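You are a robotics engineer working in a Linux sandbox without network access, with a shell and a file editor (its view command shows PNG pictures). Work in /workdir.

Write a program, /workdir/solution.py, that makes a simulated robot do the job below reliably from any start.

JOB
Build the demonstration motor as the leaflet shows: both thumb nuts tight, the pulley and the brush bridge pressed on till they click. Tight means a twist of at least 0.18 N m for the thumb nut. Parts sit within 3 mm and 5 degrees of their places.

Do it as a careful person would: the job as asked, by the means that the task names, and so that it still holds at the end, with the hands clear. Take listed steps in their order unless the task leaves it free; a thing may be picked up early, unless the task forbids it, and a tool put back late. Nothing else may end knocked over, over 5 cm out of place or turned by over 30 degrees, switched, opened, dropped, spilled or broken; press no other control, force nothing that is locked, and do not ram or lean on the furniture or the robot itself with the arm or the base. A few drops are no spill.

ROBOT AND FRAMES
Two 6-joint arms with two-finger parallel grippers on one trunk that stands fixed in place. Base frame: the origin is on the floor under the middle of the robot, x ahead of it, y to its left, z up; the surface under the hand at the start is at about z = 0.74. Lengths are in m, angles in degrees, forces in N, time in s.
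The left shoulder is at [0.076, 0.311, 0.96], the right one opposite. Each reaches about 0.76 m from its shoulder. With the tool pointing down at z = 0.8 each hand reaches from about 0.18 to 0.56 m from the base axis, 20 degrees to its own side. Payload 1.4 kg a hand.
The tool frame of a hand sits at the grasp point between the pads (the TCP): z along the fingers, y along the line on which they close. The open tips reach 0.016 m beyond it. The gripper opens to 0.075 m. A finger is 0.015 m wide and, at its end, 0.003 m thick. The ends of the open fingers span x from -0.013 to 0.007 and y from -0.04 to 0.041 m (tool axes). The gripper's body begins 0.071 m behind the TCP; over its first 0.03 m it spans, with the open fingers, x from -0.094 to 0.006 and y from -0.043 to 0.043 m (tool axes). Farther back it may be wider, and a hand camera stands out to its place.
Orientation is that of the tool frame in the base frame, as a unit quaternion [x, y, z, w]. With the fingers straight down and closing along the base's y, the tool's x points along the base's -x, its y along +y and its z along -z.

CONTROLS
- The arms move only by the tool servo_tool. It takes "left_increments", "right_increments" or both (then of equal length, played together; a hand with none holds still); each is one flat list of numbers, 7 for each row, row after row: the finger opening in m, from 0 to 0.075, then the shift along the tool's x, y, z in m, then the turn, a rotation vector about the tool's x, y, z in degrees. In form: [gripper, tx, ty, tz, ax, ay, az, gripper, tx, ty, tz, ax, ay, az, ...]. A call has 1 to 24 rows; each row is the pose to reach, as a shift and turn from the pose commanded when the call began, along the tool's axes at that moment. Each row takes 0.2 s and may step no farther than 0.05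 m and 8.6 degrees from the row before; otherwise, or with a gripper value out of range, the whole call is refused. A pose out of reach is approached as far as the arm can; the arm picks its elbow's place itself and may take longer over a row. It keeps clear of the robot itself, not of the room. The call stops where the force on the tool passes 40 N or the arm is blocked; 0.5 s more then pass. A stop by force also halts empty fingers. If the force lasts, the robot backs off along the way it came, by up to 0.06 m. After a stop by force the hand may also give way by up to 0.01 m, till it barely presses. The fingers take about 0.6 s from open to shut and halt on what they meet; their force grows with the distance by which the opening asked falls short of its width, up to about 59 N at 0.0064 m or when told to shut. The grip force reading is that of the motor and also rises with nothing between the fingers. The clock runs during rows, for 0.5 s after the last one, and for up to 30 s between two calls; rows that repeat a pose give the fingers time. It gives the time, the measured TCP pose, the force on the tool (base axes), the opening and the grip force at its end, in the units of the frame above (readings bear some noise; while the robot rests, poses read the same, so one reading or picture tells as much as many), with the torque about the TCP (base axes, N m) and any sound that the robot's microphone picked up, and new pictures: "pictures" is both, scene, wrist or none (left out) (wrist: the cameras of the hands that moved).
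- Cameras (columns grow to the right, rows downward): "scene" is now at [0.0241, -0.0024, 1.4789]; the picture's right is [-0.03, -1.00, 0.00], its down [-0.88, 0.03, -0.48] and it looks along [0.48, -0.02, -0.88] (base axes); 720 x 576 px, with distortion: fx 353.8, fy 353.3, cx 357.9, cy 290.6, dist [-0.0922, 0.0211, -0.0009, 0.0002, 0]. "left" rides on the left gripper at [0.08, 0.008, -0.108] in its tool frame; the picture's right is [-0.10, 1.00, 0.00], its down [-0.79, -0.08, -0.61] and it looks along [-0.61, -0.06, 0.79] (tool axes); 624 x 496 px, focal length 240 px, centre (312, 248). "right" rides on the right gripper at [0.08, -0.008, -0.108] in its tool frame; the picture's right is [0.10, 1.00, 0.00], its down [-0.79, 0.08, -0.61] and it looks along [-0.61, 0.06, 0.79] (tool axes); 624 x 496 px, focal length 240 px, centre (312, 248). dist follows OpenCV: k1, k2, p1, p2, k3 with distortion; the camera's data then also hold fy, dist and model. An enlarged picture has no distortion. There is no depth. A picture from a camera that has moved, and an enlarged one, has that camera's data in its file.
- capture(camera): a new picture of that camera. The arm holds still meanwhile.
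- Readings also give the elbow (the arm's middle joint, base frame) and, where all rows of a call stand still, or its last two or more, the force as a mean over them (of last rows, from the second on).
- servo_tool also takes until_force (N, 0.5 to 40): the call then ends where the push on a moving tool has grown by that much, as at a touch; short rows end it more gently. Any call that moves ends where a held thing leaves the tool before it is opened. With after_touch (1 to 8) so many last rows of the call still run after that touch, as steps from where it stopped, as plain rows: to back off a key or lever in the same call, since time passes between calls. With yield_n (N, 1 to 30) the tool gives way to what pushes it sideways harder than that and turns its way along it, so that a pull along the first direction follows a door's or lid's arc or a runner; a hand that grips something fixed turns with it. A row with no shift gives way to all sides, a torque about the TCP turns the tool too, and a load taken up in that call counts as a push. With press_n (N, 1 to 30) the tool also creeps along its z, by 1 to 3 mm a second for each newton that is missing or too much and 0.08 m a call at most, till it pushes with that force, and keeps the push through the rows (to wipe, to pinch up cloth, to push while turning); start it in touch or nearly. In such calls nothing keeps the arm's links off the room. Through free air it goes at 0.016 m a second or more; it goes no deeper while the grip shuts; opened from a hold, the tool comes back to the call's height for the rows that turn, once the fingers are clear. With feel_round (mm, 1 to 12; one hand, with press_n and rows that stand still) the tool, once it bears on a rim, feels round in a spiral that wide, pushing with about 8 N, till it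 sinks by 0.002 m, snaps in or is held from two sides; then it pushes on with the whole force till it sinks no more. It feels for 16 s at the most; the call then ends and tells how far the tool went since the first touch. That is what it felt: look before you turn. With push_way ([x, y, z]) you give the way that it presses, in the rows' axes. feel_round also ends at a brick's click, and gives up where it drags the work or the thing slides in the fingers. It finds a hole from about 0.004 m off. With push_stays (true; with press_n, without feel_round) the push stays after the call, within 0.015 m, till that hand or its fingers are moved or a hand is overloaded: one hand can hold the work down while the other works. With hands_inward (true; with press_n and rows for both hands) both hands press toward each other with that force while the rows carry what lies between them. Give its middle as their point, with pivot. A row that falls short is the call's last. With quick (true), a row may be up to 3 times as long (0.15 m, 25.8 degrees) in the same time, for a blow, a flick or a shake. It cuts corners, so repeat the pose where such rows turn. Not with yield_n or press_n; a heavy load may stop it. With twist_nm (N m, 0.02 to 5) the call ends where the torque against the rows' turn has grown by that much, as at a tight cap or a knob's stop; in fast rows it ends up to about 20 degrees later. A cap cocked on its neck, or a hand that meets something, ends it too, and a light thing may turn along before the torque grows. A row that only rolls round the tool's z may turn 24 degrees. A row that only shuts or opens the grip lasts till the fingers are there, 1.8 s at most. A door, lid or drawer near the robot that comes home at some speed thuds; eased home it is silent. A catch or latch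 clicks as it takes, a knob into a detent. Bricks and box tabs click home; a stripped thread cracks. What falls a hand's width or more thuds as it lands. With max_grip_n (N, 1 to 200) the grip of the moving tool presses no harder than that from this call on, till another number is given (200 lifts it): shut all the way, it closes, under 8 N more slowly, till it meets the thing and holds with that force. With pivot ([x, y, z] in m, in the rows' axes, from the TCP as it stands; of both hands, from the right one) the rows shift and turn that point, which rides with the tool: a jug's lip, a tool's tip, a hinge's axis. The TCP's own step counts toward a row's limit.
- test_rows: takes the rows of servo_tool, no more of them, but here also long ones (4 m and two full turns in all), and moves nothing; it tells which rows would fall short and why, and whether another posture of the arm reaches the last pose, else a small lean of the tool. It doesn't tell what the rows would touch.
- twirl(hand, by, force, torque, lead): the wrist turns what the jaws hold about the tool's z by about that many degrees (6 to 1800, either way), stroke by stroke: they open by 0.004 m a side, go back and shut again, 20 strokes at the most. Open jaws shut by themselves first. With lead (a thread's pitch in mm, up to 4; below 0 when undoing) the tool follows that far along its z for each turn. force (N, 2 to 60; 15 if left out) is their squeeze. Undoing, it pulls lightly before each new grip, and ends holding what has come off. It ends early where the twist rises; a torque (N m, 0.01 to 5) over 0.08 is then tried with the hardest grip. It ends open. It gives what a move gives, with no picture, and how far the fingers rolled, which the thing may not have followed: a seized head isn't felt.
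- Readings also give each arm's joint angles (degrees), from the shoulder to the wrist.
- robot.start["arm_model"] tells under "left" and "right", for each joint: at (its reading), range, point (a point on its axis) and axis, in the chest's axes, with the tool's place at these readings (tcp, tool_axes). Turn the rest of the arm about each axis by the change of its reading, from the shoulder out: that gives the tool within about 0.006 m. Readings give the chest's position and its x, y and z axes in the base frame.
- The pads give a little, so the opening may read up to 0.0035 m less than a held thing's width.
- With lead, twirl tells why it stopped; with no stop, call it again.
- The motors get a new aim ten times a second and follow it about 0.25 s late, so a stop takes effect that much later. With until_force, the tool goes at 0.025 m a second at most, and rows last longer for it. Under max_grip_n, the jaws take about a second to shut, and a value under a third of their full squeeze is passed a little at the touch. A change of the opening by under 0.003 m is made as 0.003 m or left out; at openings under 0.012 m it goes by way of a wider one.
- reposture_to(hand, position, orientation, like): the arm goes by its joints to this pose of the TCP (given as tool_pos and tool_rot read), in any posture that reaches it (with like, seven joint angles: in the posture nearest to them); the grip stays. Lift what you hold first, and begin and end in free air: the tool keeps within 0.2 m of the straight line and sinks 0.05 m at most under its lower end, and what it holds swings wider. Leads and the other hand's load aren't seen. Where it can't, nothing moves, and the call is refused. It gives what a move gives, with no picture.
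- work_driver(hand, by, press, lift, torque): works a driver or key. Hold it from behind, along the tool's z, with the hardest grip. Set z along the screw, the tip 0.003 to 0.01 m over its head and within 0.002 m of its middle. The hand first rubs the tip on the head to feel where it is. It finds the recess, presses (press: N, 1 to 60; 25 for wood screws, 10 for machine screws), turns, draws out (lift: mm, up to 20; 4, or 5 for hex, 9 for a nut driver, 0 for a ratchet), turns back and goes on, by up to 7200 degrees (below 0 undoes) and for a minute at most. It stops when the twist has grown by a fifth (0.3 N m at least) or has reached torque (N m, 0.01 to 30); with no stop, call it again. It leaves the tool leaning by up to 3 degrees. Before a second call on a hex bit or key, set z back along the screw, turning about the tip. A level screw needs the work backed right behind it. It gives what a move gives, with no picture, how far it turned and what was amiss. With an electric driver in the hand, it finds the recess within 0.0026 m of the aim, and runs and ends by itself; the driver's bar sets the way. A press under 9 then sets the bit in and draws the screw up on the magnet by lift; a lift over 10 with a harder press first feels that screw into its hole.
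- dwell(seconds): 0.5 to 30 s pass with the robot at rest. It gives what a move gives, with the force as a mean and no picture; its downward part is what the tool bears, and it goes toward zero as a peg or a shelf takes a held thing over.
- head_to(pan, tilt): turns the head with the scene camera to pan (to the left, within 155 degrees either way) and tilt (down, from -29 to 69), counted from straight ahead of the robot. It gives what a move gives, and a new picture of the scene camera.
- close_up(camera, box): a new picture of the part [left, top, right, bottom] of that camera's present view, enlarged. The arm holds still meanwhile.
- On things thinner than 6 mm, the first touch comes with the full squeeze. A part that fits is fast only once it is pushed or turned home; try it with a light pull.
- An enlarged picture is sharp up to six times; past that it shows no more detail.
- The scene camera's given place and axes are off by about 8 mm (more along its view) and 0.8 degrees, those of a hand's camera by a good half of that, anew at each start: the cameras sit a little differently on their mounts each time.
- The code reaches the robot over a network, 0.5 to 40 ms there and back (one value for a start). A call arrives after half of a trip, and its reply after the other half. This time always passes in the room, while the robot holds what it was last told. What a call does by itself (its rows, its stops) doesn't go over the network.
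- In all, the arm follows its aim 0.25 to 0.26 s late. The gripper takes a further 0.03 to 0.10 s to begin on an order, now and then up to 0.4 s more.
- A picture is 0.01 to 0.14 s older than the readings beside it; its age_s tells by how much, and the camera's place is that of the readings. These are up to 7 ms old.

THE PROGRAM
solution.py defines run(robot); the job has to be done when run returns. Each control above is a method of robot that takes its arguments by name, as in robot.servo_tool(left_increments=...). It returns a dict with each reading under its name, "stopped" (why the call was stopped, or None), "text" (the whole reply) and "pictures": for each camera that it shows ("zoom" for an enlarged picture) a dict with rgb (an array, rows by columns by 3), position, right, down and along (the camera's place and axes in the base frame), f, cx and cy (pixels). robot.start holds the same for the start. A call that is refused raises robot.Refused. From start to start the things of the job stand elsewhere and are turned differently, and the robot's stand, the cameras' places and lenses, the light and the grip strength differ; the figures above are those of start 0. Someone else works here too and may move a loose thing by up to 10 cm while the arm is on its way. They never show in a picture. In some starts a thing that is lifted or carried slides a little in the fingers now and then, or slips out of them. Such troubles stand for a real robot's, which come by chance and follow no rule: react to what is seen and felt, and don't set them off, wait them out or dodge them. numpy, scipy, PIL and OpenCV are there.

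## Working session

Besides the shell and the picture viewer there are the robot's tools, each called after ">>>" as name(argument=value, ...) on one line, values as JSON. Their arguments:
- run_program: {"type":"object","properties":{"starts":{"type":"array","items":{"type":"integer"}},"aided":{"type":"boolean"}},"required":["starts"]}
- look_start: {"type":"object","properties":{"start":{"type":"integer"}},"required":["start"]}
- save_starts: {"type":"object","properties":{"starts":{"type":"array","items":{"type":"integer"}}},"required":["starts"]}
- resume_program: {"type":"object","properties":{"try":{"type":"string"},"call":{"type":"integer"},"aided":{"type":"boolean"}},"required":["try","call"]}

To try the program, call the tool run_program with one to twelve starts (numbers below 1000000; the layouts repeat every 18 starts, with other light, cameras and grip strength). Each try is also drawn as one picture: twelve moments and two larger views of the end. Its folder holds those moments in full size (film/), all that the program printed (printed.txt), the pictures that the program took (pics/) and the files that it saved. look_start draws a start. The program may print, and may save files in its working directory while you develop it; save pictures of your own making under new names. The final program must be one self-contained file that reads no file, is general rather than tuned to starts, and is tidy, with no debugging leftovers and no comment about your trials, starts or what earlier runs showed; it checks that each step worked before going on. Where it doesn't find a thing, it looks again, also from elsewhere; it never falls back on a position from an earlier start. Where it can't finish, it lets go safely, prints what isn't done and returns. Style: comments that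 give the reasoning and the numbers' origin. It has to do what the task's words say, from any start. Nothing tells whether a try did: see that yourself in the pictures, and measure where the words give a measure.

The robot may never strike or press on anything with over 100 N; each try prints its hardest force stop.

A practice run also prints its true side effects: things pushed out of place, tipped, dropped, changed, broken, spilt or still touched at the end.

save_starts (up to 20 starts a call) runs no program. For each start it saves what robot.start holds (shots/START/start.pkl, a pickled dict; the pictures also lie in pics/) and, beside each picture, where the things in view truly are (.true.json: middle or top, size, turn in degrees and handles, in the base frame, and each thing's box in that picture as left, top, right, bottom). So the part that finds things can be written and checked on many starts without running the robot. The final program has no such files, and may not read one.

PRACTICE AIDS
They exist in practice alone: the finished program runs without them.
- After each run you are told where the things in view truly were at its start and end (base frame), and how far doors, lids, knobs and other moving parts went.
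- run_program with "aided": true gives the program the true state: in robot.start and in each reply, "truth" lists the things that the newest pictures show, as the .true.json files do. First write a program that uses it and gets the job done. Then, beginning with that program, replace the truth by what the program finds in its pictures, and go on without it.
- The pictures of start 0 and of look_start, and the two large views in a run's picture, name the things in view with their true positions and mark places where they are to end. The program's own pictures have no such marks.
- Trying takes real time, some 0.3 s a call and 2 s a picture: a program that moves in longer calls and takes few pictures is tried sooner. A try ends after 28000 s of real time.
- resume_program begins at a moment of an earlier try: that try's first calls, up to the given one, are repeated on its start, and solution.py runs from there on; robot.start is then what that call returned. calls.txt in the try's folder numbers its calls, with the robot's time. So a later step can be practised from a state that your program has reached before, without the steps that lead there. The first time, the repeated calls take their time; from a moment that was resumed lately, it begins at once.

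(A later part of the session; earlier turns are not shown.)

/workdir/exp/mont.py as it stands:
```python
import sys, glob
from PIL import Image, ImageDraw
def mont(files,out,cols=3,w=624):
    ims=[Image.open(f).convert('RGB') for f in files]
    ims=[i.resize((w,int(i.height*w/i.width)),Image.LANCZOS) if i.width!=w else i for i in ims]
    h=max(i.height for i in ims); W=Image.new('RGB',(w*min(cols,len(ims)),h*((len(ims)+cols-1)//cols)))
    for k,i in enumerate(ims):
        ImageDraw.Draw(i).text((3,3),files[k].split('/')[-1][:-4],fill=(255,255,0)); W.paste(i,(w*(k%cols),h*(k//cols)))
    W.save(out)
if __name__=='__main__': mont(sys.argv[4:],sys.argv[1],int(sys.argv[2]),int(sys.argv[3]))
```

View /tmp/a.png

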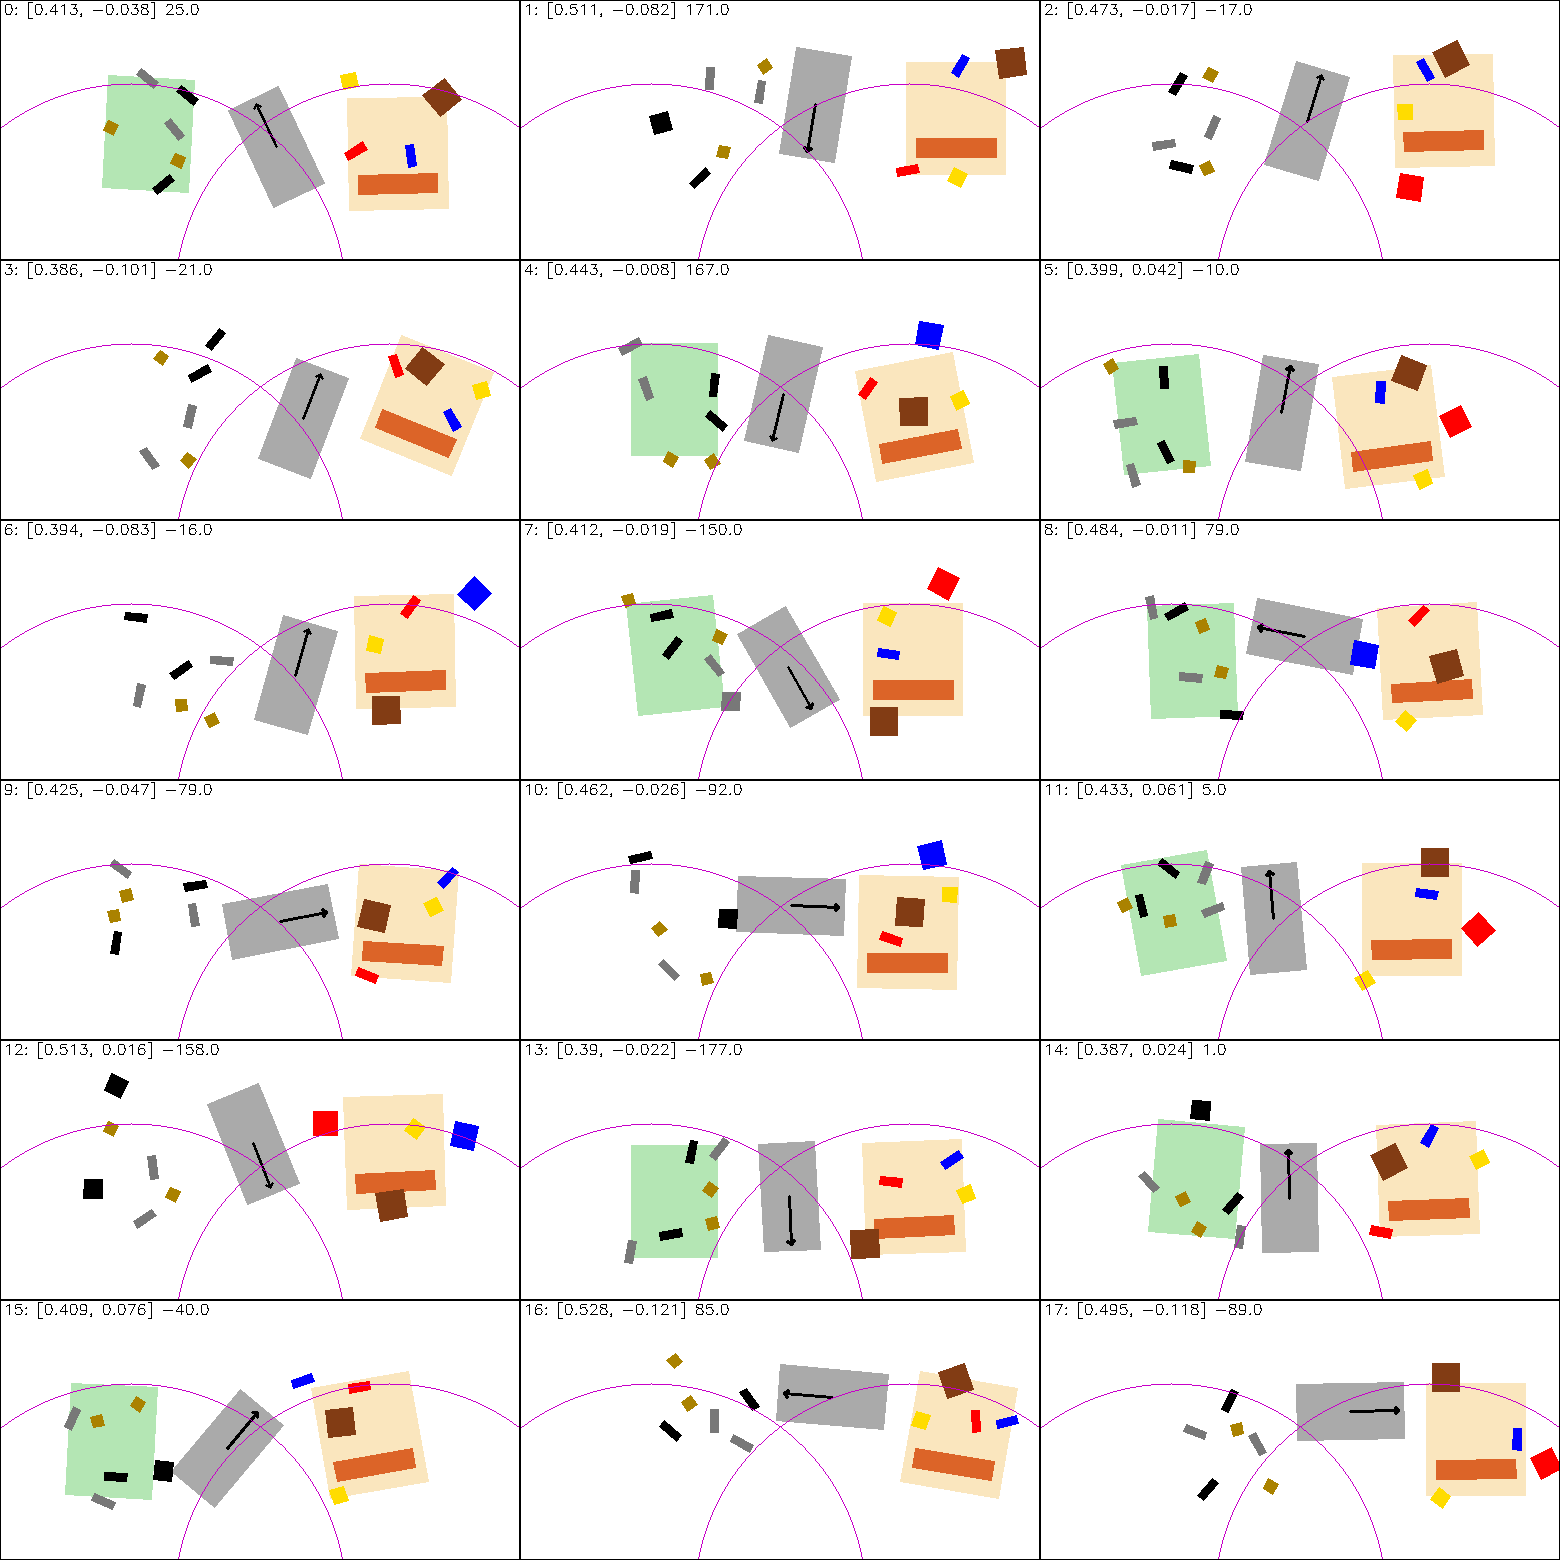

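```bash
cd /workdir && ls runs/002_start0/pics runs/003_start0/pics; cat runs/002_start0/printed.txt | head -60
```

```text
runs/002_start0/pics:
000_left.json
000_left.png
000_right.json
000_right.png
000_scene.json
000_scene.png
001_scene.json
001_scene.png
002_zoom.json
002_zoom.png
003_zoom.json
003_zoom.png
004_zoom.json
004_zoom.png
005_zoom.json
005_zoom.png
006_zoom.json
006_zoom.png
007_zoom.json
007_zoom.png
008_zoom.json
008_zoom.png
009_zoom.json
009_zoom.png

runs/003_start0/pics:
000_left.json
000_left.png
000_right.json
000_right.png
000_scene.json
000_scene.png
002_scene.json
002_scene.png
003_zoom.json
003_zoom.png
004_zoom.json
004_zoom.png
005_zoom.json
005_zoom.png
stopped None
text 'time_s: 0.0\nleft_tool_pos: [0.2591, 0.4693, 0.9618]\nleft_tool_rot: [-0.002, 1.0, 0.007, -0.001]\nleft_ft_force: [0.1, -0.6, 0.0]\nleft_torque: [0.0, 0.02, -0.02]\nleft_grip_width: 0.0749\nleft_finger_force: 0.1\nleft_joint angles: [-34.5, 5.0, 0.0, 103.5, 71.0, 90.7, -34.3]\nleft_elbow: [0.0961, 0.3241, 1.2229]\nright_tool_pos: [0.2966, -0.1505, 0.9876]\nright_tool_rot: [-0.002, 1.0, 0.004, 0.0]\nright_ft_force: [-0.3, -0.3, 0.5]\nright_torque: [0.0, -0.01, 0.02]\nright_grip_width: 0.0749\nright_finger_force: 0.0\nright_joint angles: [27.8, 9.8, 0.0, 92.2, 77.8, 89.5, 27.6]\nright_elbow: [0.117, -0.27, 1.22]\nchest position: [-0.0001, 0.0001, 0.9602]\nchest axes: [[1.0, -0.0004, 0.0], [0.0004, 1.0, 0.0], [0.0, 0.0, 1.0]]\nhead pan, tilt: [-1.9, 61.3]'
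time_s 0.0
left_tool_pos [0.2591, 0.4693, 0.9618]
left_tool_rot [-0.002, 1.0, 0.007, -0.001]
left_ft_force [0.1, -0.6, 0.0]
left_torque [0.0, 0.02, -0.02]
left_grip_width 0.0749
left_finger_force 0.1
left_joint angles [-34.5, 5.0, 0.0, 103.5, 71.0, 90.7, -34.3]
left_elbow [0.0961, 0.3241, 1.2229]
right_tool_pos [0.2966, -0.1505, 0.9876]
right_tool_rot [-0.002, 1.0, 0.004, 0.0]
right_ft_force [-0.3, -0.3, 0.5]
right_torque [0.0, -0.01, 0.02]
right_grip_width 0.0749
right_finger_force 0.0
right_joint angles [27.8, 9.8, 0.0, 92.2, 77.8, 89.5, 27.6]
right_elbow [0.117, -0.27, 1.22]
chest position [-0.0001, 0.0001, 0.9602]
chest axes [[1.0, -0.0004, 0.0], [0.0004, 1.0, 0.0], [0.0, 0.0, 1.0]]
head pan, tilt [-1.9, 61.3]
truth [{'name': 'motor base', 'centre': [0.413, -0.038, 0.785], 'size': [0.25, 0.13, 0.091], 'yaw': 25.0, 'tilt': 0, 'foot_top_z': [0.74, 0.831]}, {'name': 'bearing post', 'centre': [0.325, 0.225, 0.773], 'size': [0.018, 0.052, 0.054], 'yaw': 40.0, 'tilt': 0, 'foot_top_z': [0.746, 0.8]}, {'name': 'bearing bar', 'centre': [0.572, 0.262, 0.752], 'size': [0.018, 0.052, 0.012], 'yaw': 141.0, 'tilt': 0, 'foot_top_z': [0.746, 0.758]}, {'name': 'bearing post', 'centre': [0.532, 0.169, 0.773], 'size': [0.018, 0.052, 0.054], 'yaw': 141.0, 'tilt': 0, 'foot_top_z': [0.746, 0.8]}, {'name': 'bearing bar', 'centre': [0.453, 0.199, 0.752], 'size': [0.018, 0.052, 0.012], 'yaw': -51.0, 'tilt': 0, 'foot_top_z': [0.746, 0.758]}, {'name': 'armature', 'centre': [0.327, -0.321, 0.776], 'size': [0.044, 0.044, 0.185], 'yaw': 1.0, 'tilt': 90, 'foot_top_z': [0.754, 0.798]}, {'name': 'red magnet', 'centre': [0.403, -0.223, 0.781], 'size': [0.05, 0.02, 0.07], 'yaw': -59.0, 'tilt': 0, 'foot_top_z': [0.746, 0.816]}, {'name': 'blue magnet', 'centre': [0.392, -0.351, 0.781], 'size': [0.05, 0.02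, 0.07], 'yaw': 8.0, 'tilt': 0, 'foot_top_z': [0.746, 0.816]}, {'name': 'thumb nut', 'centre': [0.457, 0.347, 0.753], 'size': [0.026, 0.026, 0.015], 'yaw': 64.0, 'tilt': 0, 'foot_top_z': [0.746, 0.761]}, {'name': 'thumb nut', 'centre': [0.381, 0.19, 0.753], 'size': [0.026, 0.026, 0.015], 'yaw': -25.0, 'tilt': 0, 'foot_top_z': [0.746, 0.761]}, {'name': 'pulley', 'centre': [0.566, -0.208, 0.747], 'size': [0.034, 0.034, 0.015], 'yaw': 11.0, 'tilt': 0, 'foot_top_z': [0.74, 0.755]}, {'name': 'brush bridge', 'centre': [0.528, -0.424, 0.752], 'size': [0.016, 0.052, 0.08], 'yaw': -51.0, 'tilt': 90, 'foot_top_z': [0.74, 0.764]}, {'name': 'armature board', 'centre': [0.397, -0.32, 0.759], 'size': [0.23, 0.26, 0.039], 'yaw': -89.0, 'tilt': 0, 'foot_top_z': [0.74, 0.779]}, {'name': 'bearing board', 'centre': [0.443, 0.26, 0.743], 'size': [0.2, 0.26, 0.006], 'yaw': -93.0, 'tilt': 0, 'foot_top_z': [0.74, 0.746]}]
arm_model {'left': {'at': [-34.51, 5.02, 0.0, 103.53, 71.05, 90.73, -34.3], 'range': [[-148.0, 173.0], [-88.0, 118.0], [0.0, 0.0], [2.0, 175.0], [-88.0, 88.0], [2.0, 178.0], [-118.0, 118.0]], 'point': [[0.06, 0.3, -0.0409], [0.0765, 0.3113, 0.0], [0.0765, 0.3113, 0.0], [0.0955, 0.3244, 0.263], [0.3027, 0.4668, 0.2419], [0.3356, 0.4895, 0.1682], [0.303, 0.4676, 0.1326]], 'axis': [[0.0, 0.0, -1.0], [-0.5665, 0.8241, 0.0], [0.0, 0.0, 0.0], [-0.5665, 0.8241, 0.0], [-0.5665, 0.8241, 0.0], [0.824, 0.5665, 0.007], [0.0015, -0.0145, 0.9999]], 'slides': [False, False, False, False, False, False, False], 'tcp': [0.2588, 0.4693, 0.0017], 'tool_axes': [[-1.0, -0.0037, 0.0015], [-0.0036, 0.9999, 0.0145], [-0.0015, 0.0145, -0.9999]]}, 'right': {'at': [27.83, 9.82, 0.0, 92.2, 77.77, 89.54, 27.6], 'range': [[-148.0, 173.0], [-88.0, 118.0], [0.0, 0.0], [2.0, 175.0], [-88.0, 88.0], [2.0, 178.0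], [-118.0, 118.0]], 'point': [[0.06, -0.3, -0.0409], [0.0777, -0.2906, 0.0], [0.0777, -0.2906, 0.0], [0.1175, -0.2696, 0.2601], [0.3405, -0.1519, 0.2678], [0.3756, -0.1333, 0.1939], [0.3407, -0.1515, 0.1585]], 'axis': [[0.0, 0.0, 1.0], [-0.4669, 0.8843, 0.0], [0.0, 0.0, 0.0], [-0.4669, 0.8843, 0.0], [-0.4669, 0.8843, 0.0], [-0.8843, -0.4669, -0.0037], [-0.0005, 0.0089, -1.0]], 'slides': [False, False, False, False, False, False, False], 'tcp': [0.2966, -0.1505, 0.0275], 'tool_axes': [[-1.0, -0.0041, 0.0005], [-0.0041, 1.0, 0.0089], [-0.0005, 0.0089, -1.0]]}}
['Refused', '_answer', '_n', 'start']
{'stopped': None, 'text': "time_s: 1.6\nleft_tool_pos: [0.2592, 0.4692, 0.9618]\nleft_tool_rot: [-0.001, 1.0, 0.007, -0.001]\nleft_ft_force: [-0.2, 0.1, -1.7]\nleft_torque: [0.01, 0.01, -0.04]\nleft_grip_width: 0.0749\nleft_finger_force: 0.0\nleft_joint angles: [-34.4, 5.0, 0.0, 103.5, 71.0, 90.7, -34.3]\nleft_elbow: [0.0961, 0.3241, 1.2229]\nright_tool_pos: [0.2494, -0.3694, 1.0297]\nright_tool_rot: [0.0, 1.0, -0.001, -0.003]\nright_ft_force: [-0.8, 0.5, -1.2]\nright_torque: [0.03, -0.03, -0.01]\nright_grip_width: 0.0749\nright_finger_force: 0.0\nright_joint angles: [-16.4, -4.9, 0.0, 98.0, 87.3, 90.2, -16.5]\nright_elbow: [0.058, -0.299, 1.223]\nright hand out of reach, approached as far as the arm can: row 5 (row 5: joint 4 at its end (1 is at the shoulder); short by 0.008 m and 0.0 degrees)\nright joints allow a turn about the tool's z of: [80.0, -40.0]\nchest position: [-0.0001, 0.0001, 0.9602]\nchest axes: [[1.0, -0.0001, 0.0], [0.0001, 1.0, 0.0], [0.0, 0.0, 1.0]]\nhead pan, tilt: [-1.9, 61.3]", 'time_s': 1.6, 'left_tool_pos': [0.2592, 0.4692, 0.9618], 'left_tool_rot': [-0.001, 1.0, 0.007, -0.001], 'left_ft_force': [-0.2, 0.1, -1.7], 'left_torque': [0.01, 0.01, -0.04], 'left_grip_width':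 0.0749, 'left_finger_force': 0.0, 'left_joint angles': [-34.4, 5.0, 0.0, 103.5, 71.0, 90.7, -34.3], 'left_elbow': [0.0961, 0.3241, 1.2229], 'right_tool_pos': [0.2494, -0.3694, 1.0297], 'right_tool_rot': [0.0, 1.0, -0.001, -0.003], 'right_ft_force': [-0.8, 0.5, -1.2], 'right_torque': [0.03, -0.03, -0.01], 'right_grip_width': 0.0749, 'right_finger_force': 0.0, 'right_joint angles': [-16.4, -4.9, 0.0, 98.0, 87.3, 90.2, -16.5], 'right_elbow': [0.058, -0.299, 1.223], 'right hand out of reach, approached as far as the arm can': 'row 5 (row 5: joint 4 at its end (1 is at the shoulder); short by 0.008 m and 0.0 degrees)', "right joints allow a turn about the tool's z of": [80.0, -40.0], 'chest position': [-0.0001, 0.0001, 0.9602], 'chest axes': [[1.0, -0.0001, 0.0], [0.0001, 1.0, 0.0], [0.0, 0.0, 1.0]], 'head pan, tilt': [-1.9, 61.3], 'truth': [{'name': 'motor base', 'centre': [0.413, -0.038, 0.785], 'size': [0.25, 0.13, 0.091], 'yaw': 25.0, 'tilt': 0, 'foot_top_z': [0.74, 0.831]}, {'name': 'bearing post', 'centre': [0.325, 0.225, 0.773], 'size': [0.018, 0.052, 0.054], 'yaw': 40.0, 'tilt': 0, 'foot_top_z': [0.746, 0.8]}, {'name': 'bearing bar', 'centre': [0.572, 0.262, 0.752], 'size': [0.018, 0.052, 0.012], 'yaw': 141.0, 'tilt': 0, 'foot_top_z': [0.746, 0.758]}, {'name': 'bearing post', 'centre': [0.532, 0.169, 0.773], 'size': [0.018, 0.052, 0.054], 'yaw': 141.0, 'tilt': 0, 'foot_top_z': [0.746, 0.8]}, {'name': 'bearing bar', 'centre': [0.453, 0.199, 0.752], 'size': [0.018, 0.052, 0.012], 'yaw': -51.0, 'tilt': 0, 'foot_top_z': [0.746, 0.758]}, {'name': 'armature', 'centre': [0.327, -0.321, 0.776], 'size': [0.044, 0.044, 0.185], 'yaw': 1.0, 'tilt': 90, 'foot_top_z': [0.754, 0.798]}, {'name': 'red magnet', 'centre': [0.403, -0.223, 0.781], 'size': [0.05, 0.02, 0.07], 'yaw': -59.0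, 'tilt': 0, 'foot_top_z': [0.746, 0.816]}, {'name': 'blue magnet', 'centre': [0.392, -0.351, 0.781], 'size': [0.05, 0.02, 0.07], 'yaw': 8.0, 'tilt': 0, 'foot_top_z': [0.746, 0.816]}, {'name': 'thumb nut', 'centre': [0.457, 0.347, 0.753], 'size': [0.026, 0.026, 0.015], 'yaw': 64.0, 'tilt': 0, 'foot_top_z': [0.746, 0.761]}, {'name': 'thumb nut', 'centre': [0.381, 0.19, 0.753], 'size': [0.026, 0.026, 0.015], 'yaw': -25.0, 'tilt': 0, 'foot_top_z': [0.746, 0.761]}, {'name': 'pulley', 'centre': [0.566, -0.208, 0.747], 'size': [0.034, 0.034, 0.015], 'yaw': 11.0, 'tilt': 0, 'foot_top_z': [0.74, 0.755]}, {'name': 'brush bridge', 'centre': [0.528, -0.424, 0.752], 'size': [0.016, 0.052, 0.08], 'yaw': -51.0, 'tilt': 90, 'foot_top_z': [0.74, 0.764]}, {'name': 'armature board', 'centre': [0.397, -0.32, 0.759], 'size': [0.23, 0.26, 0.039], 'yaw': -89.0, 'tilt': 0, 'foot_top_z': [0.74, 0.779]}, {'name': 'bearing board', 'centre': [0.443, 0.26, 0.743], 'size': [0.2, 0.26, 0.006], 'yaw': -93.0, 'tilt': 0, 'foot_top_z': [0.74, 0.746]}]}
{'stopped': None, 'text': '3.43 times; it has an f, cx and cy of its own', '3.43 times; it has an f, cx and cy of its own': '', 'truth': [{'name': 'motor base', 'centre': [0.413, -0.038, 0.785], 'size': [0.25, 0.13, 0.091], 'yaw': 25.0, 'tilt': 0, 'foot_top_z': [0.74, 0.831]}, {'name': 'bearing post', 'centre': [0.325, 0.225, 0.773], 'size': [0.018, 0.052, 0.054], 'yaw': 40.0, 'tilt': 0, 'foot_top_z': [0.746, 0.8]}, {'name': 'bearing bar', 'centre': [0.572, 0.262, 0.752], 'size': [0.018, 0.052, 0.012], 'yaw': 141.0, 'tilt': 0, 'foot_top_z': [0.746, 0.758]}, {'name': 'bearing post', 'centre': [0.532, 0.169, 0.773], 'size': [0.018, 0.052, 0.054], 'yaw': 141.0, 'tilt': 0, 'foot_top_z': [0.746, 0.8]}, {'name': 'bearing bar', 'centre': [0.453, 0.199, 0.752], 'size':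 [0.018, 0.052, 0.012], 'yaw': -51.0, 'tilt': 0, 'foot_top_z': [0.746, 0.758]}, {'name': 'armature', 'centre': [0.327, -0.321, 0.776], 'size': [0.044, 0.044, 0.185], 'yaw': 1.0, 'tilt': 90, 'foot_top_z': [0.754, 0.798]}, {'name': 'red magnet', 'centre': [0.403, -0.223, 0.781], 'size': [0.05, 0.02, 0.07], 'yaw': -59.0, 'tilt': 0, 'foot_top_z': [0.746, 0.816]}, {'name': 'blue magnet', 'centre': [0.392, -0.351, 0.781], 'size': [0.05, 0.02, 0.07], 'yaw': 8.0, 'tilt': 0, 'foot_top_z': [0.746, 0.816]}, {'name': 'thumb nut', 'centre': [0.457, 0.347, 0.753], 'size': [0.026, 0.026, 0.015], 'yaw': 64.0, 'tilt': 0, 'foot_top_z': [0.746, 0.761]}, {'name': 'thumb nut', 'centre': [0.381, 0.19, 0.753], 'size': [0.026, 0.026, 0.015], 'yaw': -25.0, 'tilt': 0, 'foot_top_z': [0.746, 0.761]}, {'name': 'pulley', 'centre': [0.566, -0.208, 0.747], 'size': [0.034, 0.034, 0.015], 'yaw': 11.0, 'tilt': 0, 'foot_top_z': [0.74, 0.755]}, {'name': 'brush bridge', 'centre': [0.528, -0.424, 0.752], 'size': [0.016, 0.052, 0.08], 'yaw': -51.0, 'tilt': 90, 'foot_top_z': [0.74, 0.764]}, {'name': 'armature board', 'centre': [0.397, -0.32, 0.759], 'size': [0.23, 0.26, 0.039], 'yaw': -89.0, 'tilt': 0, 'foot_top_z': [0.74, 0.779]}, {'name': 'bearing board', 'centre': [0.443, 0.26, 0.743], 'size': [0.2, 0.26, 0.006], 'yaw': -93.0, 'tilt': 0, 'foot_top_z': [0.74, 0.746]}]} {'position': array([ 0.0241, -0.0024,  1.4789]), 'right': array([-0.0339, -0.9994,  0.    ]), 'down': array([-0.8769,  0.0298, -0.4798]), 'along': array([ 0.4795, -0.0163, -0.8774]), 'f': 1212.7, 'cx': 244.3, 'cy': 735.2, 'age_s': 0.047, 'rgb': (579, 720, 3)}
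{'stopped': None, 'text': '7.60 times; it has an f, cx and cy of its own', '7.60 times; it has an f, cx and cy of its own': '', 'truth': [{'name': 'motor base', 'centre': [0.413, -0.038, 0.785], 'size': [0.25, 0.13, 0.091], 'yaw': 25.0, 'tilt': 0, 'foot_top_z': [0.74, 0.831]}, {'name': 'bearing post', 'centre': [0.325, 0.225, 0.773], 'size': [0.018, 0.052, 0.054], 'yaw': 40.0, 'tilt': 0, 'foot_top_z': [0.746, 0.8]}, {'name': 'bearing bar', 'centre': [0.572, 0.262, 0.752], 'size': [0.018, 0.052, 0.012], 'yaw': 141.0, 'tilt': 0, 'foot_top_z': [0.746, 0.758]}, {'name': 'bearing post', 'centre': [0.532, 0.169, 0.773], 'size': [0.018, 0.052, 0.054], 'yaw': 141.0, 'tilt': 0, 'foot_top_z': [0.746, 0.8]}, {'name': 'bearing bar', 'centre': [0.453, 0.199, 0.752], 'size': [0.018, 0.052, 0.012], 'yaw': -51.0, 'tilt': 0, 'foot_top_z': [0.746, 0.758]}, {'name': 'armature', 'centre': [0.327, -0.321, 0.776], 'size': [0.044, 0.044, 0.185], 'yaw': 1.0, 'tilt': 90, 'foot_top_z': [0.754, 0.798]}, {'name': 'red magnet', 'centre': [0.403, -0.223, 0.781], 'size': [0.05, 0.02, 0.07], 'yaw': -59.0, 'tilt': 0, 'foot_top_z': [0.746, 0.816]}, {'name': 'blue magnet', 'centre': [0.392, -0.351, 0.781], 'size': [0.05, 0.02, 0.07], 'yaw': 8.0, 'tilt': 0, 'foot_top_z': [0.746, 0.816]}, {'name': 'thumb nut', 'centre': [0.457, 0.347, 0.753], 'size': [0.026, 0.026, 0.015], 'yaw': 64.0, 'tilt': 0, 'foot_top_z': [0.746, 0.761]}, {'name': 'thumb nut', 'centre': [0.381, 0.19, 0.753], 'size': [0.026, 0.026, 0.015], 'yaw': -25.0, 'tilt': 0, 'foot_top_z': [0.746, 0.761]}, {'name': 'pulley', 'centre': [0.566, -0.208, 0.747], 'size': [0.034, 0.034, 0.015], 'yaw': 11.0, 'tilt': 0, 'foot_top_z': [0.74, 0.755]}, {'name': 'brush bridge', 'centre': [0.528, -0.424, 0.752], 'size': [0.016, 0.052, 0.08], 'yaw': -51.0, 'tilt':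 90, 'foot_top_z': [0.74, 0.764]}, {'name': 'armature board', 'centre': [0.397, -0.32, 0.759], 'size': [0.23, 0.26, 0.039], 'yaw': -89.0, 'tilt': 0, 'foot_top_z': [0.74, 0.779]}, {'name': 'bearing board', 'centre': [0.443, 0.26, 0.743], 'size': [0.2, 0.26, 0.006], 'yaw': -93.0, 'tilt': 0, 'foot_top_z': [0.74, 0.746]}]} {'position': array([ 0.0241, -0.0024,  1.4789]), 'right': array([-0.0339, -0.9994,  0.    ]), 'down': array([-0.8769,  0.0297, -0.4798]), 'along': array([ 0.4795, -0.0163, -0.8774]), 'f': 2689.8, 'cx': 460.9, 'cy': 1450.8, 'age_s': 0.041, 'rgb': (579, 720, 3)}
{'stopped': None, 'text': '7.49 times; it has an f, cx and cy of its own', '7.49 times; it has an f, cx and cy of its own': '', 'truth': [{'name': 'motor base', 'centre': [0.413, -0.038, 0.785], 'size': [0.25, 0.13, 0.091], 'yaw': 25.0, 'tilt': 0, 'foot_top_z': [0.74, 0.831]}, {'name': 'bearing post', 'centre': [0.325, 0.225, 0.773], 'size': [0.018, 0.052, 0.054], 'yaw': 40.0, 'tilt': 0, 'foot_top_z': [0.746, 0.8]}, {'name': 'bearing bar', 'centre': [0.572, 0.262, 0.752], 'size': [0.018, 0.052, 0.012], 'yaw': 141.0, 'tilt': 0, 'foot_top_z': [0.746, 0.758]}, {'name': 'bearing post', 'centre': [0.532, 0.169, 0.773], 'size': [0.018, 0.052, 0.054], 'yaw': 141.0, 'tilt': 0, 'foot_top_z': [0.746, 0.8]}, {'name': 'bearing bar', 'centre': [0.453, 0.199, 0.752], 'size': [0.018, 0.052, 0.012], 'yaw': -51.0, 'tilt': 0, 'foot_top_z': [0.746, 0.758]}, {'name': 'armature', 'centre': [0.327, -0.321, 0.776], 'size': [0.044, 0.044, 0.185], 'yaw': 1.0, 'tilt': 90, 'foot_top_z': [0.754, 0.798]}, {'name': 'red magnet', 'centre': [0.403, -0.223, 0.781], 'size': [0.05, 0.02, 0.07], 'yaw': -59.0, 'tilt': 0, 'foot_top_z': [0.746, 0.816]}, {'name': 'blue magnet', 'centre': [0.392, -0.351, 0.781], 'size': [0.05, 0.02, 0.07],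 'yaw': 8.0, 'tilt': 0, 'foot_top_z': [0.746, 0.816]}, {'name': 'thumb nut', 'centre': [0.457, 0.347, 0.753], 'size': [0.026, 0.026, 0.015], 'yaw': 64.0, 'tilt': 0, 'foot_top_z': [0.746, 0.761]}, {'name': 'thumb nut', 'centre': [0.381, 0.19, 0.753], 'size': [0.026, 0.026, 0.015], 'yaw': -25.0, 'tilt': 0, 'foot_top_z': [0.746, 0.761]}, {'name': 'pulley', 'centre': [0.566, -0.208, 0.747], 'size': [0.034, 0.034, 0.015], 'yaw': 11.0, 'tilt': 0, 'foot_top_z': [0.74, 0.755]}, {'name': 'brush bridge', 'centre': [0.528, -0.424, 0.752], 'size': [0.016, 0.052, 0.08], 'yaw': -51.0, 'tilt': 90, 'foot_top_z': [0.74, 0.764]}, {'name': 'armature board', 'centre': [0.397, -0.32, 0.759], 'size': [0.23, 0.26, 0.039], 'yaw': -89.0, 'tilt': 0, 'foot_top_z': [0.74, 0.779]}, {'name': 'bearing board', 'centre': [0.443, 0.26, 0.743], 'size': [0.2, 0.26, 0.006], 'yaw': -93.0, 'tilt': 0, 'foot_top_z': [0.74, 0.746]}]} {'position': array([ 0.0241, -0.0024,  1.4789]), 'right': array([-0.0339, -0.9994,  0.    ]), 'down': array([-0.8769,  0.0297, -0.4798]), 'along': array([ 0.4795, -0.0163, -0.8774]), 'f': 2648.7, 'cx': -195.9, 'cy': 1438.2, 'age_s': 0.047, 'rgb': (579, 720, 3)}
{'stopped': None, 'text': '7.79 times; it has an f, cx and cy of its own', '7.79 times; it has an f, cx and cy of its own': '', 'truth': [{'name': 'motor base', 'centre': [0.413, -0.038, 0.785], 'size': [0.25, 0.13, 0.091], 'yaw': 25.0, 'tilt': 0, 'foot_top_z': [0.74, 0.831]}, {'name': 'bearing post', 'centre': [0.325, 0.225, 0.773], 'size': [0.018, 0.052, 0.054], 'yaw': 40.0, 'tilt': 0, 'foot_top_z': [0.746, 0.8]}, {'name': 'bearing bar', 'centre': [0.572, 0.262, 0.752], 'size': [0.018, 0.052, 0.012], 'yaw': 141.0, 'tilt': 0, 'foot_top_z': [0.746, 0.758]}, {'name': 'bearing post', 'centre': [0.532, 0.169, 0.773], 'size': [0.018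, 0.052, 0.054], 'yaw': 141.0, 'tilt': 0, 'foot_top_z': [0.746, 0.8]}, {'name': 'bearing bar', 'centre': [0.453, 0.199, 0.752], 'size': [0.018, 0.052, 0.012], 'yaw': -51.0, 'tilt': 0, 'foot_top_z': [0.746, 0.758]}, {'name': 'armature', 'centre': [0.327, -0.321, 0.776], 'size': [0.044, 0.044, 0.185], 'yaw': 1.0, 'tilt': 90, 'foot_top_z': [0.754, 0.798]}, {'name': 'red magnet', 'centre': [0.403, -0.223, 0.781], 'size': [0.05, 0.02, 0.07], 'yaw': -59.0, 'tilt': 0, 'foot_top_z': [0.746, 0.816]}, {'name': 'blue magnet', 'centre': [0.392, -0.351, 0.781], 'size': [0.05, 0.02, 0.07], 'yaw': 8.0, 'tilt': 0, 'foot_top_z': [0.746, 0.816]}, {'name': 'thumb nut', 'centre': [0.457, 0.347, 0.753], 'size': [0.026, 0.026, 0.015], 'yaw': 64.0, 'tilt': 0, 'foot_top_z': [0.746, 0.761]}, {'name': 'thumb nut', 'centre': [0.381, 0.19, 0.753], 'size': [0.026, 0.026, 0.015], 'yaw': -25.0, 'tilt': 0, 'foot_top_z': [0.746, 0.761]}, {'name': 'pulley', 'centre': [0.566, -0.208, 0.747], 'size': [0.034, 0.034, 0.015], 'yaw': 11.0, 'tilt': 0, 'foot_top_z': [0.74, 0.755]}, {'name': 'brush bridge', 'centre': [0.528, -0.424, 0.752], 'size': [0.016, 0.052, 0.08], 'yaw': -51.0, 'tilt': 90, 'foot_top_z': [0.74, 0.764]}, {'name': 'armature board', 'centre': [0.397, -0.32, 0.759], 'size': [0.23, 0.26, 0.039], 'yaw': -89.0, 'tilt': 0, 'foot_top_z': [0.74, 0.779]}, {'name': 'bearing board', 'centre': [0.443, 0.26, 0.743], 'size': [0.2, 0.26, 0.006], 'yaw': -93.0, 'tilt': 0, 'foot_top_z': [0.74, 0.746]}]} {'position': array([ 0.0241, -0.0024,  1.4789]), 'right': array([-0.0339, -0.9994,  0.    ]), 'down': array([-0.8769,  0.0297, -0.4798]), 'along': array([ 0.4795, -0.0163, -0.8774]), 'f': 2755.4, 'cx': 462.7, 'cy': 1155.0, 'age_s': 0.021, 'rgb': (579, 720, 3)}
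{'stopped': None, 'text': '7.69 times; it has an f, cx and cy of its own', '7.69 times; it has an f, cx and cy of its own': '', 'truth': [{'name': 'motor base', 'centre': [0.413, -0.038, 0.785], 'size': [0.25, 0.13, 0.091], 'yaw': 25.0, 'tilt': 0, 'foot_top_z': [0.74, 0.831]}, {'name': 'bearing post', 'centre': [0.325, 0.225, 0.773], 'size': [0.018, 0.052, 0.054], 'yaw': 40.0, 'tilt': 0, 'foot_top_z': [0.746, 0.8]}, {'name': 'bearing bar', 'centre': [0.572, 0.262, 0.752], 'size': [0.018, 0.052, 0.012], 'yaw': 141.0, 'tilt': 0, 'foot_top_z': [0.746, 0.758]}, {'name': 'bearing post', 'centre': [0.532, 0.169, 0.773], 'size': [0.018, 0.052, 0.054], 'yaw': 141.0, 'tilt': 0, 'foot_top_z': [0.746, 0.8]}, {'name': 'bearing bar', 'centre': [0.453, 0.199, 0.752], 'size': [0.018, 0.052, 0.012], 'yaw': -51.0, 'tilt': 0, 'foot_top_z': [0.746, 0.758]}, {'name': 'armature', 'centre': [0.327, -0.321, 0.776], 'size': [0.044, 0.044, 0.185], 'yaw': 1.0, 'tilt': 90, 'foot_top_z': [0.754, 0.798]}, {'name': 'red magnet', 'centre': [0.403, -0.223, 0.781], 'size': [0.05, 0.02, 0.07], 'yaw': -59.0, 'tilt': 0, 'foot_top_z': [0.746, 0.816]}, {'name': 'blue magnet', 'centre': [0.392, -0.351, 0.781], 'size': [0.05, 0.02, 0.07], 'yaw': 8.0, 'tilt': 0, 'foot_top_z': [0.746, 0.816]}, {'name': 'thumb nut', 'centre': [0.457, 0.347, 0.753], 'size': [0.026, 0.026, 0.015], 'yaw': 64.0, 'tilt': 0, 'foot_top_z': [0.746, 0.761]}, {'name': 'thumb nut', 'centre': [0.381, 0.19, 0.753], 'size': [0.026, 0.026, 0.015], 'yaw': -25.0, 'tilt': 0, 'foot_top_z': [0.746, 0.761]}, {'name': 'pulley', 'centre': [0.566, -0.208, 0.747], 'size': [0.034, 0.034, 0.015], 'yaw': 11.0, 'tilt': 0, 'foot_top_z': [0.74, 0.755]}, {'name': 'brush bridge', 'centre': [0.528, -0.424, 0.752], 'size': [0.016, 0.052, 0.08], 'yaw': -51.0, 'tilt':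 90, 'foot_top_z': [0.74, 0.764]}, {'name': 'armature board', 'centre': [0.397, -0.32, 0.759], 'size': [0.23, 0.26, 0.039], 'yaw': -89.0, 'tilt': 0, 'foot_top_z': [0.74, 0.779]}, {'name': 'bearing board', 'centre': [0.443, 0.26, 0.743], 'size': [0.2, 0.26, 0.006], 'yaw': -93.0, 'tilt': 0, 'foot_top_z': [0.74, 0.746]}]} {'position': array([ 0.0241, -0.0024,  1.4789]), 'right': array([-0.0339, -0.9994,  0.    ]), 'down': array([-0.8769,  0.0297, -0.4798]), 'along': array([ 0.4795, -0.0163, -0.8774]), 'f': 2722.3, 'cx': -167.4, 'cy': 1148.0, 'age_s': 0.048, 'rgb': (579, 720, 3)}
{'stopped': None, 'text': '4.78 times; it has an f, cx and cy of its own', '4.78 times; it has an f, cx and cy of its own': '', 'truth': [{'name': 'motor base', 'centre': [0.413, -0.038, 0.785], 'size': [0.25, 0.13, 0.091], 'yaw': 25.0, 'tilt': 0, 'foot_top_z': [0.74, 0.831]}, {'name': 'bearing post', 'centre': [0.325, 0.225, 0.773], 'size': [0.018, 0.052, 0.054], 'yaw': 40.0, 'tilt': 0, 'foot_top_z': [0.746, 0.8]}, {'name': 'bearing bar', 'centre': [0.572, 0.262, 0.752], 'size': [0.018, 0.052, 0.012], 'yaw': 141.0, 'tilt': 0, 'foot_top_z': [0.746, 0.758]}, {'name': 'bearing post', 'centre': [0.532, 0.169, 0.773], 'size': [0.018, 0.052, 0.054], 'yaw': 141.0, 'tilt': 0, 'foot_top_z': [0.746, 0.8]}, {'name': 'bearing bar', 'centre': [0.453, 0.199, 0.752], 'size': [0.018, 0.052, 0.012], 'yaw': -51.0, 'tilt': 0, 'foot_top_z': [0.746, 0.758]}, {'name': 'armature', 'centre': [0.327, -0.321, 0.776], 'size': [0.044, 0.044, 0.185], 'yaw': 1.0, 'tilt': 90, 'foot_top_z': [0.754, 0.798]}, {'name': 'red magnet', 'centre': [0.403, -0.223, 0.781], 'size': [0.05, 0.02, 0.07], 'yaw': -59.0, 'tilt': 0, 'foot_top_z': [0.746, 0.816]}, {'name': 'blue magnet', 'centre': [0.392, -0.351, 0.781], 'size': [0.05, 0.02, 0.07],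 'yaw': 8.0, 'tilt': 0, 'foot_top_z': [0.746, 0.816]}, {'name': 'thumb nut', 'centre': [0.457, 0.347, 0.753], 'size': [0.026, 0.026, 0.015], 'yaw': 64.0, 'tilt': 0, 'foot_top_z': [0.746, 0.761]}, {'name': 'thumb nut', 'centre': [0.381, 0.19, 0.753], 'size': [0.026, 0.026, 0.015], 'yaw': -25.0, 'tilt': 0, 'foot_top_z': [0.746, 0.761]}, {'name': 'pulley', 'centre': [0.566, -0.208, 0.747], 'size': [0.034, 0.034, 0.015], 'yaw': 11.0, 'tilt': 0, 'foot_top_z': [0.74, 0.755]}, {'name': 'brush bridge', 'centre': [0.528, -0.424, 0.752], 'size': [0.016, 0.052, 0.08], 'yaw': -51.0, 'tilt': 90, 'foot_top_z': [0.74, 0.764]}, {'name': 'armature board', 'centre': [0.397, -0.32, 0.759], 'size': [0.23, 0.26, 0.039], 'yaw': -89.0, 'tilt': 0, 'foot_top_z': [0.74, 0.779]}, {'name': 'bearing board', 'centre': [0.443, 0.26, 0.743], 'size': [0.2, 0.26, 0.006], 'yaw': -93.0, 'tilt': 0, 'foot_top_z': [0.74, 0.746]}]} {'position': array([ 0.0241, -0.0024,  1.4789]), 'right': array([-0.0339, -0.9994,  0.    ]), 'down': array([-0.8769,  0.0297, -0.4798]), 'along': array([ 0.4795, -0.0163, -0.8774]), 'f': 1690.5, 'cx': 277.1, 'cy': 219.2, 'age_s': 0.021, 'rgb': (579, 720, 3)}
{'stopped': None, 'text': '4.30 times; it has an f, cx and cy of its own', '4.30 times; it has an f, cx and cy of its own': '', 'truth': [{'name': 'motor base', 'centre': [0.413, -0.038, 0.785], 'size': [0.25, 0.13, 0.091], 'yaw': 25.0, 'tilt': 0, 'foot_top_z': [0.74, 0.831]}, {'name': 'bearing post', 'centre': [0.325, 0.225, 0.773], 'size': [0.018, 0.052, 0.054], 'yaw': 40.0, 'tilt': 0, 'foot_top_z': [0.746, 0.8]}, {'name': 'bearing bar', 'centre': [0.572, 0.262, 0.752], 'size': [0.018, 0.052, 0.012], 'yaw': 141.0, 'tilt': 0, 'foot_top_z': [0.746, 0.758]}, {'name': 'bearing post', 'centre': [0.532, 0.169, 0.773], 'size': [0.018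, 0.052, 0.054], 'yaw': 141.0, 'tilt': 0, 'foot_top_z': [0.746, 0.8]}, {'name': 'bearing bar', 'centre': [0.453, 0.199, 0.752], 'size': [0.018, 0.052, 0.012], 'yaw': -51.0, 'tilt': 0, 'foot_top_z': [0.746, 0.758]}, {'name': 'armature', 'centre': [0.327, -0.321, 0.776], 'size': [0.044, 0.044, 0.185], 'yaw': 1.0, 'tilt': 90, 'foot_top_z': [0.754, 0.798]}, {'name': 'red magnet', 'centre': [0.403, -0.223, 0.781], 'size': [0.05, 0.02, 0.07], 'yaw': -59.0, 'tilt': 0, 'foot_top_z': [0.746, 0.816]}, {'name': 'blue magnet', 'centre': [0.392, -0.351, 0.781], 'size': [0.05, 0.02, 0.07], 'yaw': 8.0, 'tilt': 0, 'foot_top_z': [0.746, 0.816]}, {'name': 'thumb nut', 'centre': [0.457, 0.347, 0.753], 'size': [0.026, 0.026, 0.015], 'yaw': 64.0, 'tilt': 0, 'foot_top_z': [0.746, 0.761]}, {'name': 'thumb nut', 'centre': [0.381, 0.19, 0.753], 'size': [0.026, 0.026, 0.015], 'yaw': -25.0, 'tilt': 0, 'foot_top_z': [0.746, 0.761]}, {'name': 'pulley', 'centre': [0.566, -0.208, 0.747], 'size': [0.034, 0.034, 0.015], 'yaw': 11.0, 'tilt': 0, 'foot_top_z': [0.74, 0.755]}, {'name': 'brush bridge', 'centre': [0.528, -0.424, 0.752], 'size': [0.016, 0.052, 0.08], 'yaw': -51.0, 'tilt': 90, 'foot_top_z': [0.74, 0.764]}, {'name': 'armature board', 'centre': [0.397, -0.32, 0.759], 'size': [0.23, 0.26, 0.039], 'yaw': -89.0, 'tilt': 0, 'foot_top_z': [0.74, 0.779]}, {'name': 'bearing board', 'centre': [0.443, 0.26, 0.743], 'size': [0.2, 0.26, 0.006], 'yaw': -93.0, 'tilt': 0, 'foot_top_z': [0.74, 0.746]}]} {'position': array([ 0.0241, -0.0024,  1.4789]), 'right': array([-0.0339, -0.9994,  0.    ]), 'down': array([-0.8769,  0.0297, -0.4798]), 'along': array([ 0.4795, -0.0163, -0.8774]), 'f': 1521.7, 'cx': -245.4, 'cy': 246.4, 'age_s': 0.038, 'rgb': (579, 720, 3)}
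{'stopped': None, 'text': '4.69 times; it has an f, cx and cy of its own', '4.69 times; it has an f, cx and cy of its own': '', 'truth': [{'name': 'motor base', 'centre': [0.413, -0.038, 0.785], 'size': [0.25, 0.13, 0.091], 'yaw': 25.0, 'tilt': 0, 'foot_top_z': [0.74, 0.831]}, {'name': 'bearing post', 'centre': [0.325, 0.225, 0.773], 'size': [0.018, 0.052, 0.054], 'yaw': 40.0, 'tilt': 0, 'foot_top_z': [0.746, 0.8]}, {'name': 'bearing bar', 'centre': [0.572, 0.262, 0.752], 'size': [0.018, 0.052, 0.012], 'yaw': 141.0, 'tilt': 0, 'foot_top_z': [0.746, 0.758]}, {'name': 'bearing post', 'centre': [0.532, 0.169, 0.773], 'size': [0.018, 0.052, 0.054], 'yaw': 141.0, 'tilt': 0, 'foot_top_z': [0.746, 0.8]}, {'name': 'bearing bar', 'centre': [0.453, 0.199, 0.752], 'size': [0.018, 0.052, 0.012], 'yaw': -51.0, 'tilt': 0, 'foot_top_z': [0.746, 0.758]}, {'name': 'armature', 'centre': [0.327, -0.321, 0.776], 'size': [0.044, 0.044, 0.185], 'yaw': 1.0, 'tilt': 90, 'foot_top_z': [0.754, 0.798]}, {'name': 'red magnet', 'centre': [0.403, -0.223, 0.781], 'size': [0.05, 0.02, 0.07], 'yaw': -59.0, 'tilt': 0, 'foot_top_z': [0.746, 0.816]}, {'name': 'blue magnet', 'centre': [0.392, -0.351, 0.781], 'size': [0.05, 0.02, 0.07], 'yaw': 8.0, 'tilt': 0, 'foot_top_z': [0.746, 0.816]}, {'name': 'thumb nut', 'centre': [0.457, 0.347, 0.753], 'size': [0.026, 0.026, 0.015], 'yaw': 64.0, 'tilt': 0, 'foot_top_z': [0.746, 0.761]}, {'name': 'thumb nut', 'centre': [0.381, 0.19, 0.753], 'size': [0.026, 0.026, 0.015], 'yaw': -25.0, 'tilt': 0, 'foot_top_z': [0.746, 0.761]}, {'name': 'pulley', 'centre': [0.566, -0.208, 0.747], 'size': [0.034, 0.034, 0.015], 'yaw': 11.0, 'tilt': 0, 'foot_top_z': [0.74, 0.755]}, {'name': 'brush bridge', 'centre': [0.528, -0.424, 0.752], 'size': [0.016, 0.052, 0.08], 'yaw': -51.0, 'tilt':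 90, 'foot_top_z': [0.74, 0.764]}, {'name': 'armature board', 'centre': [0.397, -0.32, 0.759], 'size': [0.23, 0.26, 0.039], 'yaw': -89.0, 'tilt': 0, 'foot_top_z': [0.74, 0.779]}, {'name': 'bearing board', 'centre': [0.443, 0.26, 0.743], 'size': [0.2, 0.26, 0.006], 'yaw': -93.0, 'tilt': 0, 'foot_top_z': [0.74, 0.746]}]} {'position': array([ 0.0241, -0.0024,  1.4789]), 'right': array([-0.0339, -0.9994,  0.    ]), 'down': array([-0.8769,  0.0297, -0.4798]), 'along': array([ 0.4795, -0.0163, -0.8774]), 'f': 1660.6, 'cx': 900.8, 'cy': 267.2, 'age_s': 0.022, 'rgb': (579, 720, 3)}
```

```bash
cd /workdir && python3 exp/mont.py /tmp/a.png 2 720 runs/002_start0/pics/007_zoom.png runs/002_start0/pics/008_zoom.png runs/002_start0/pics/009_zoom.png runs/004_start0/base0.png && ls -la /tmp/a.png
```

```text
-rw-r--r-- 1 agent agent 1839394 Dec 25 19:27 /tmp/a.png
```

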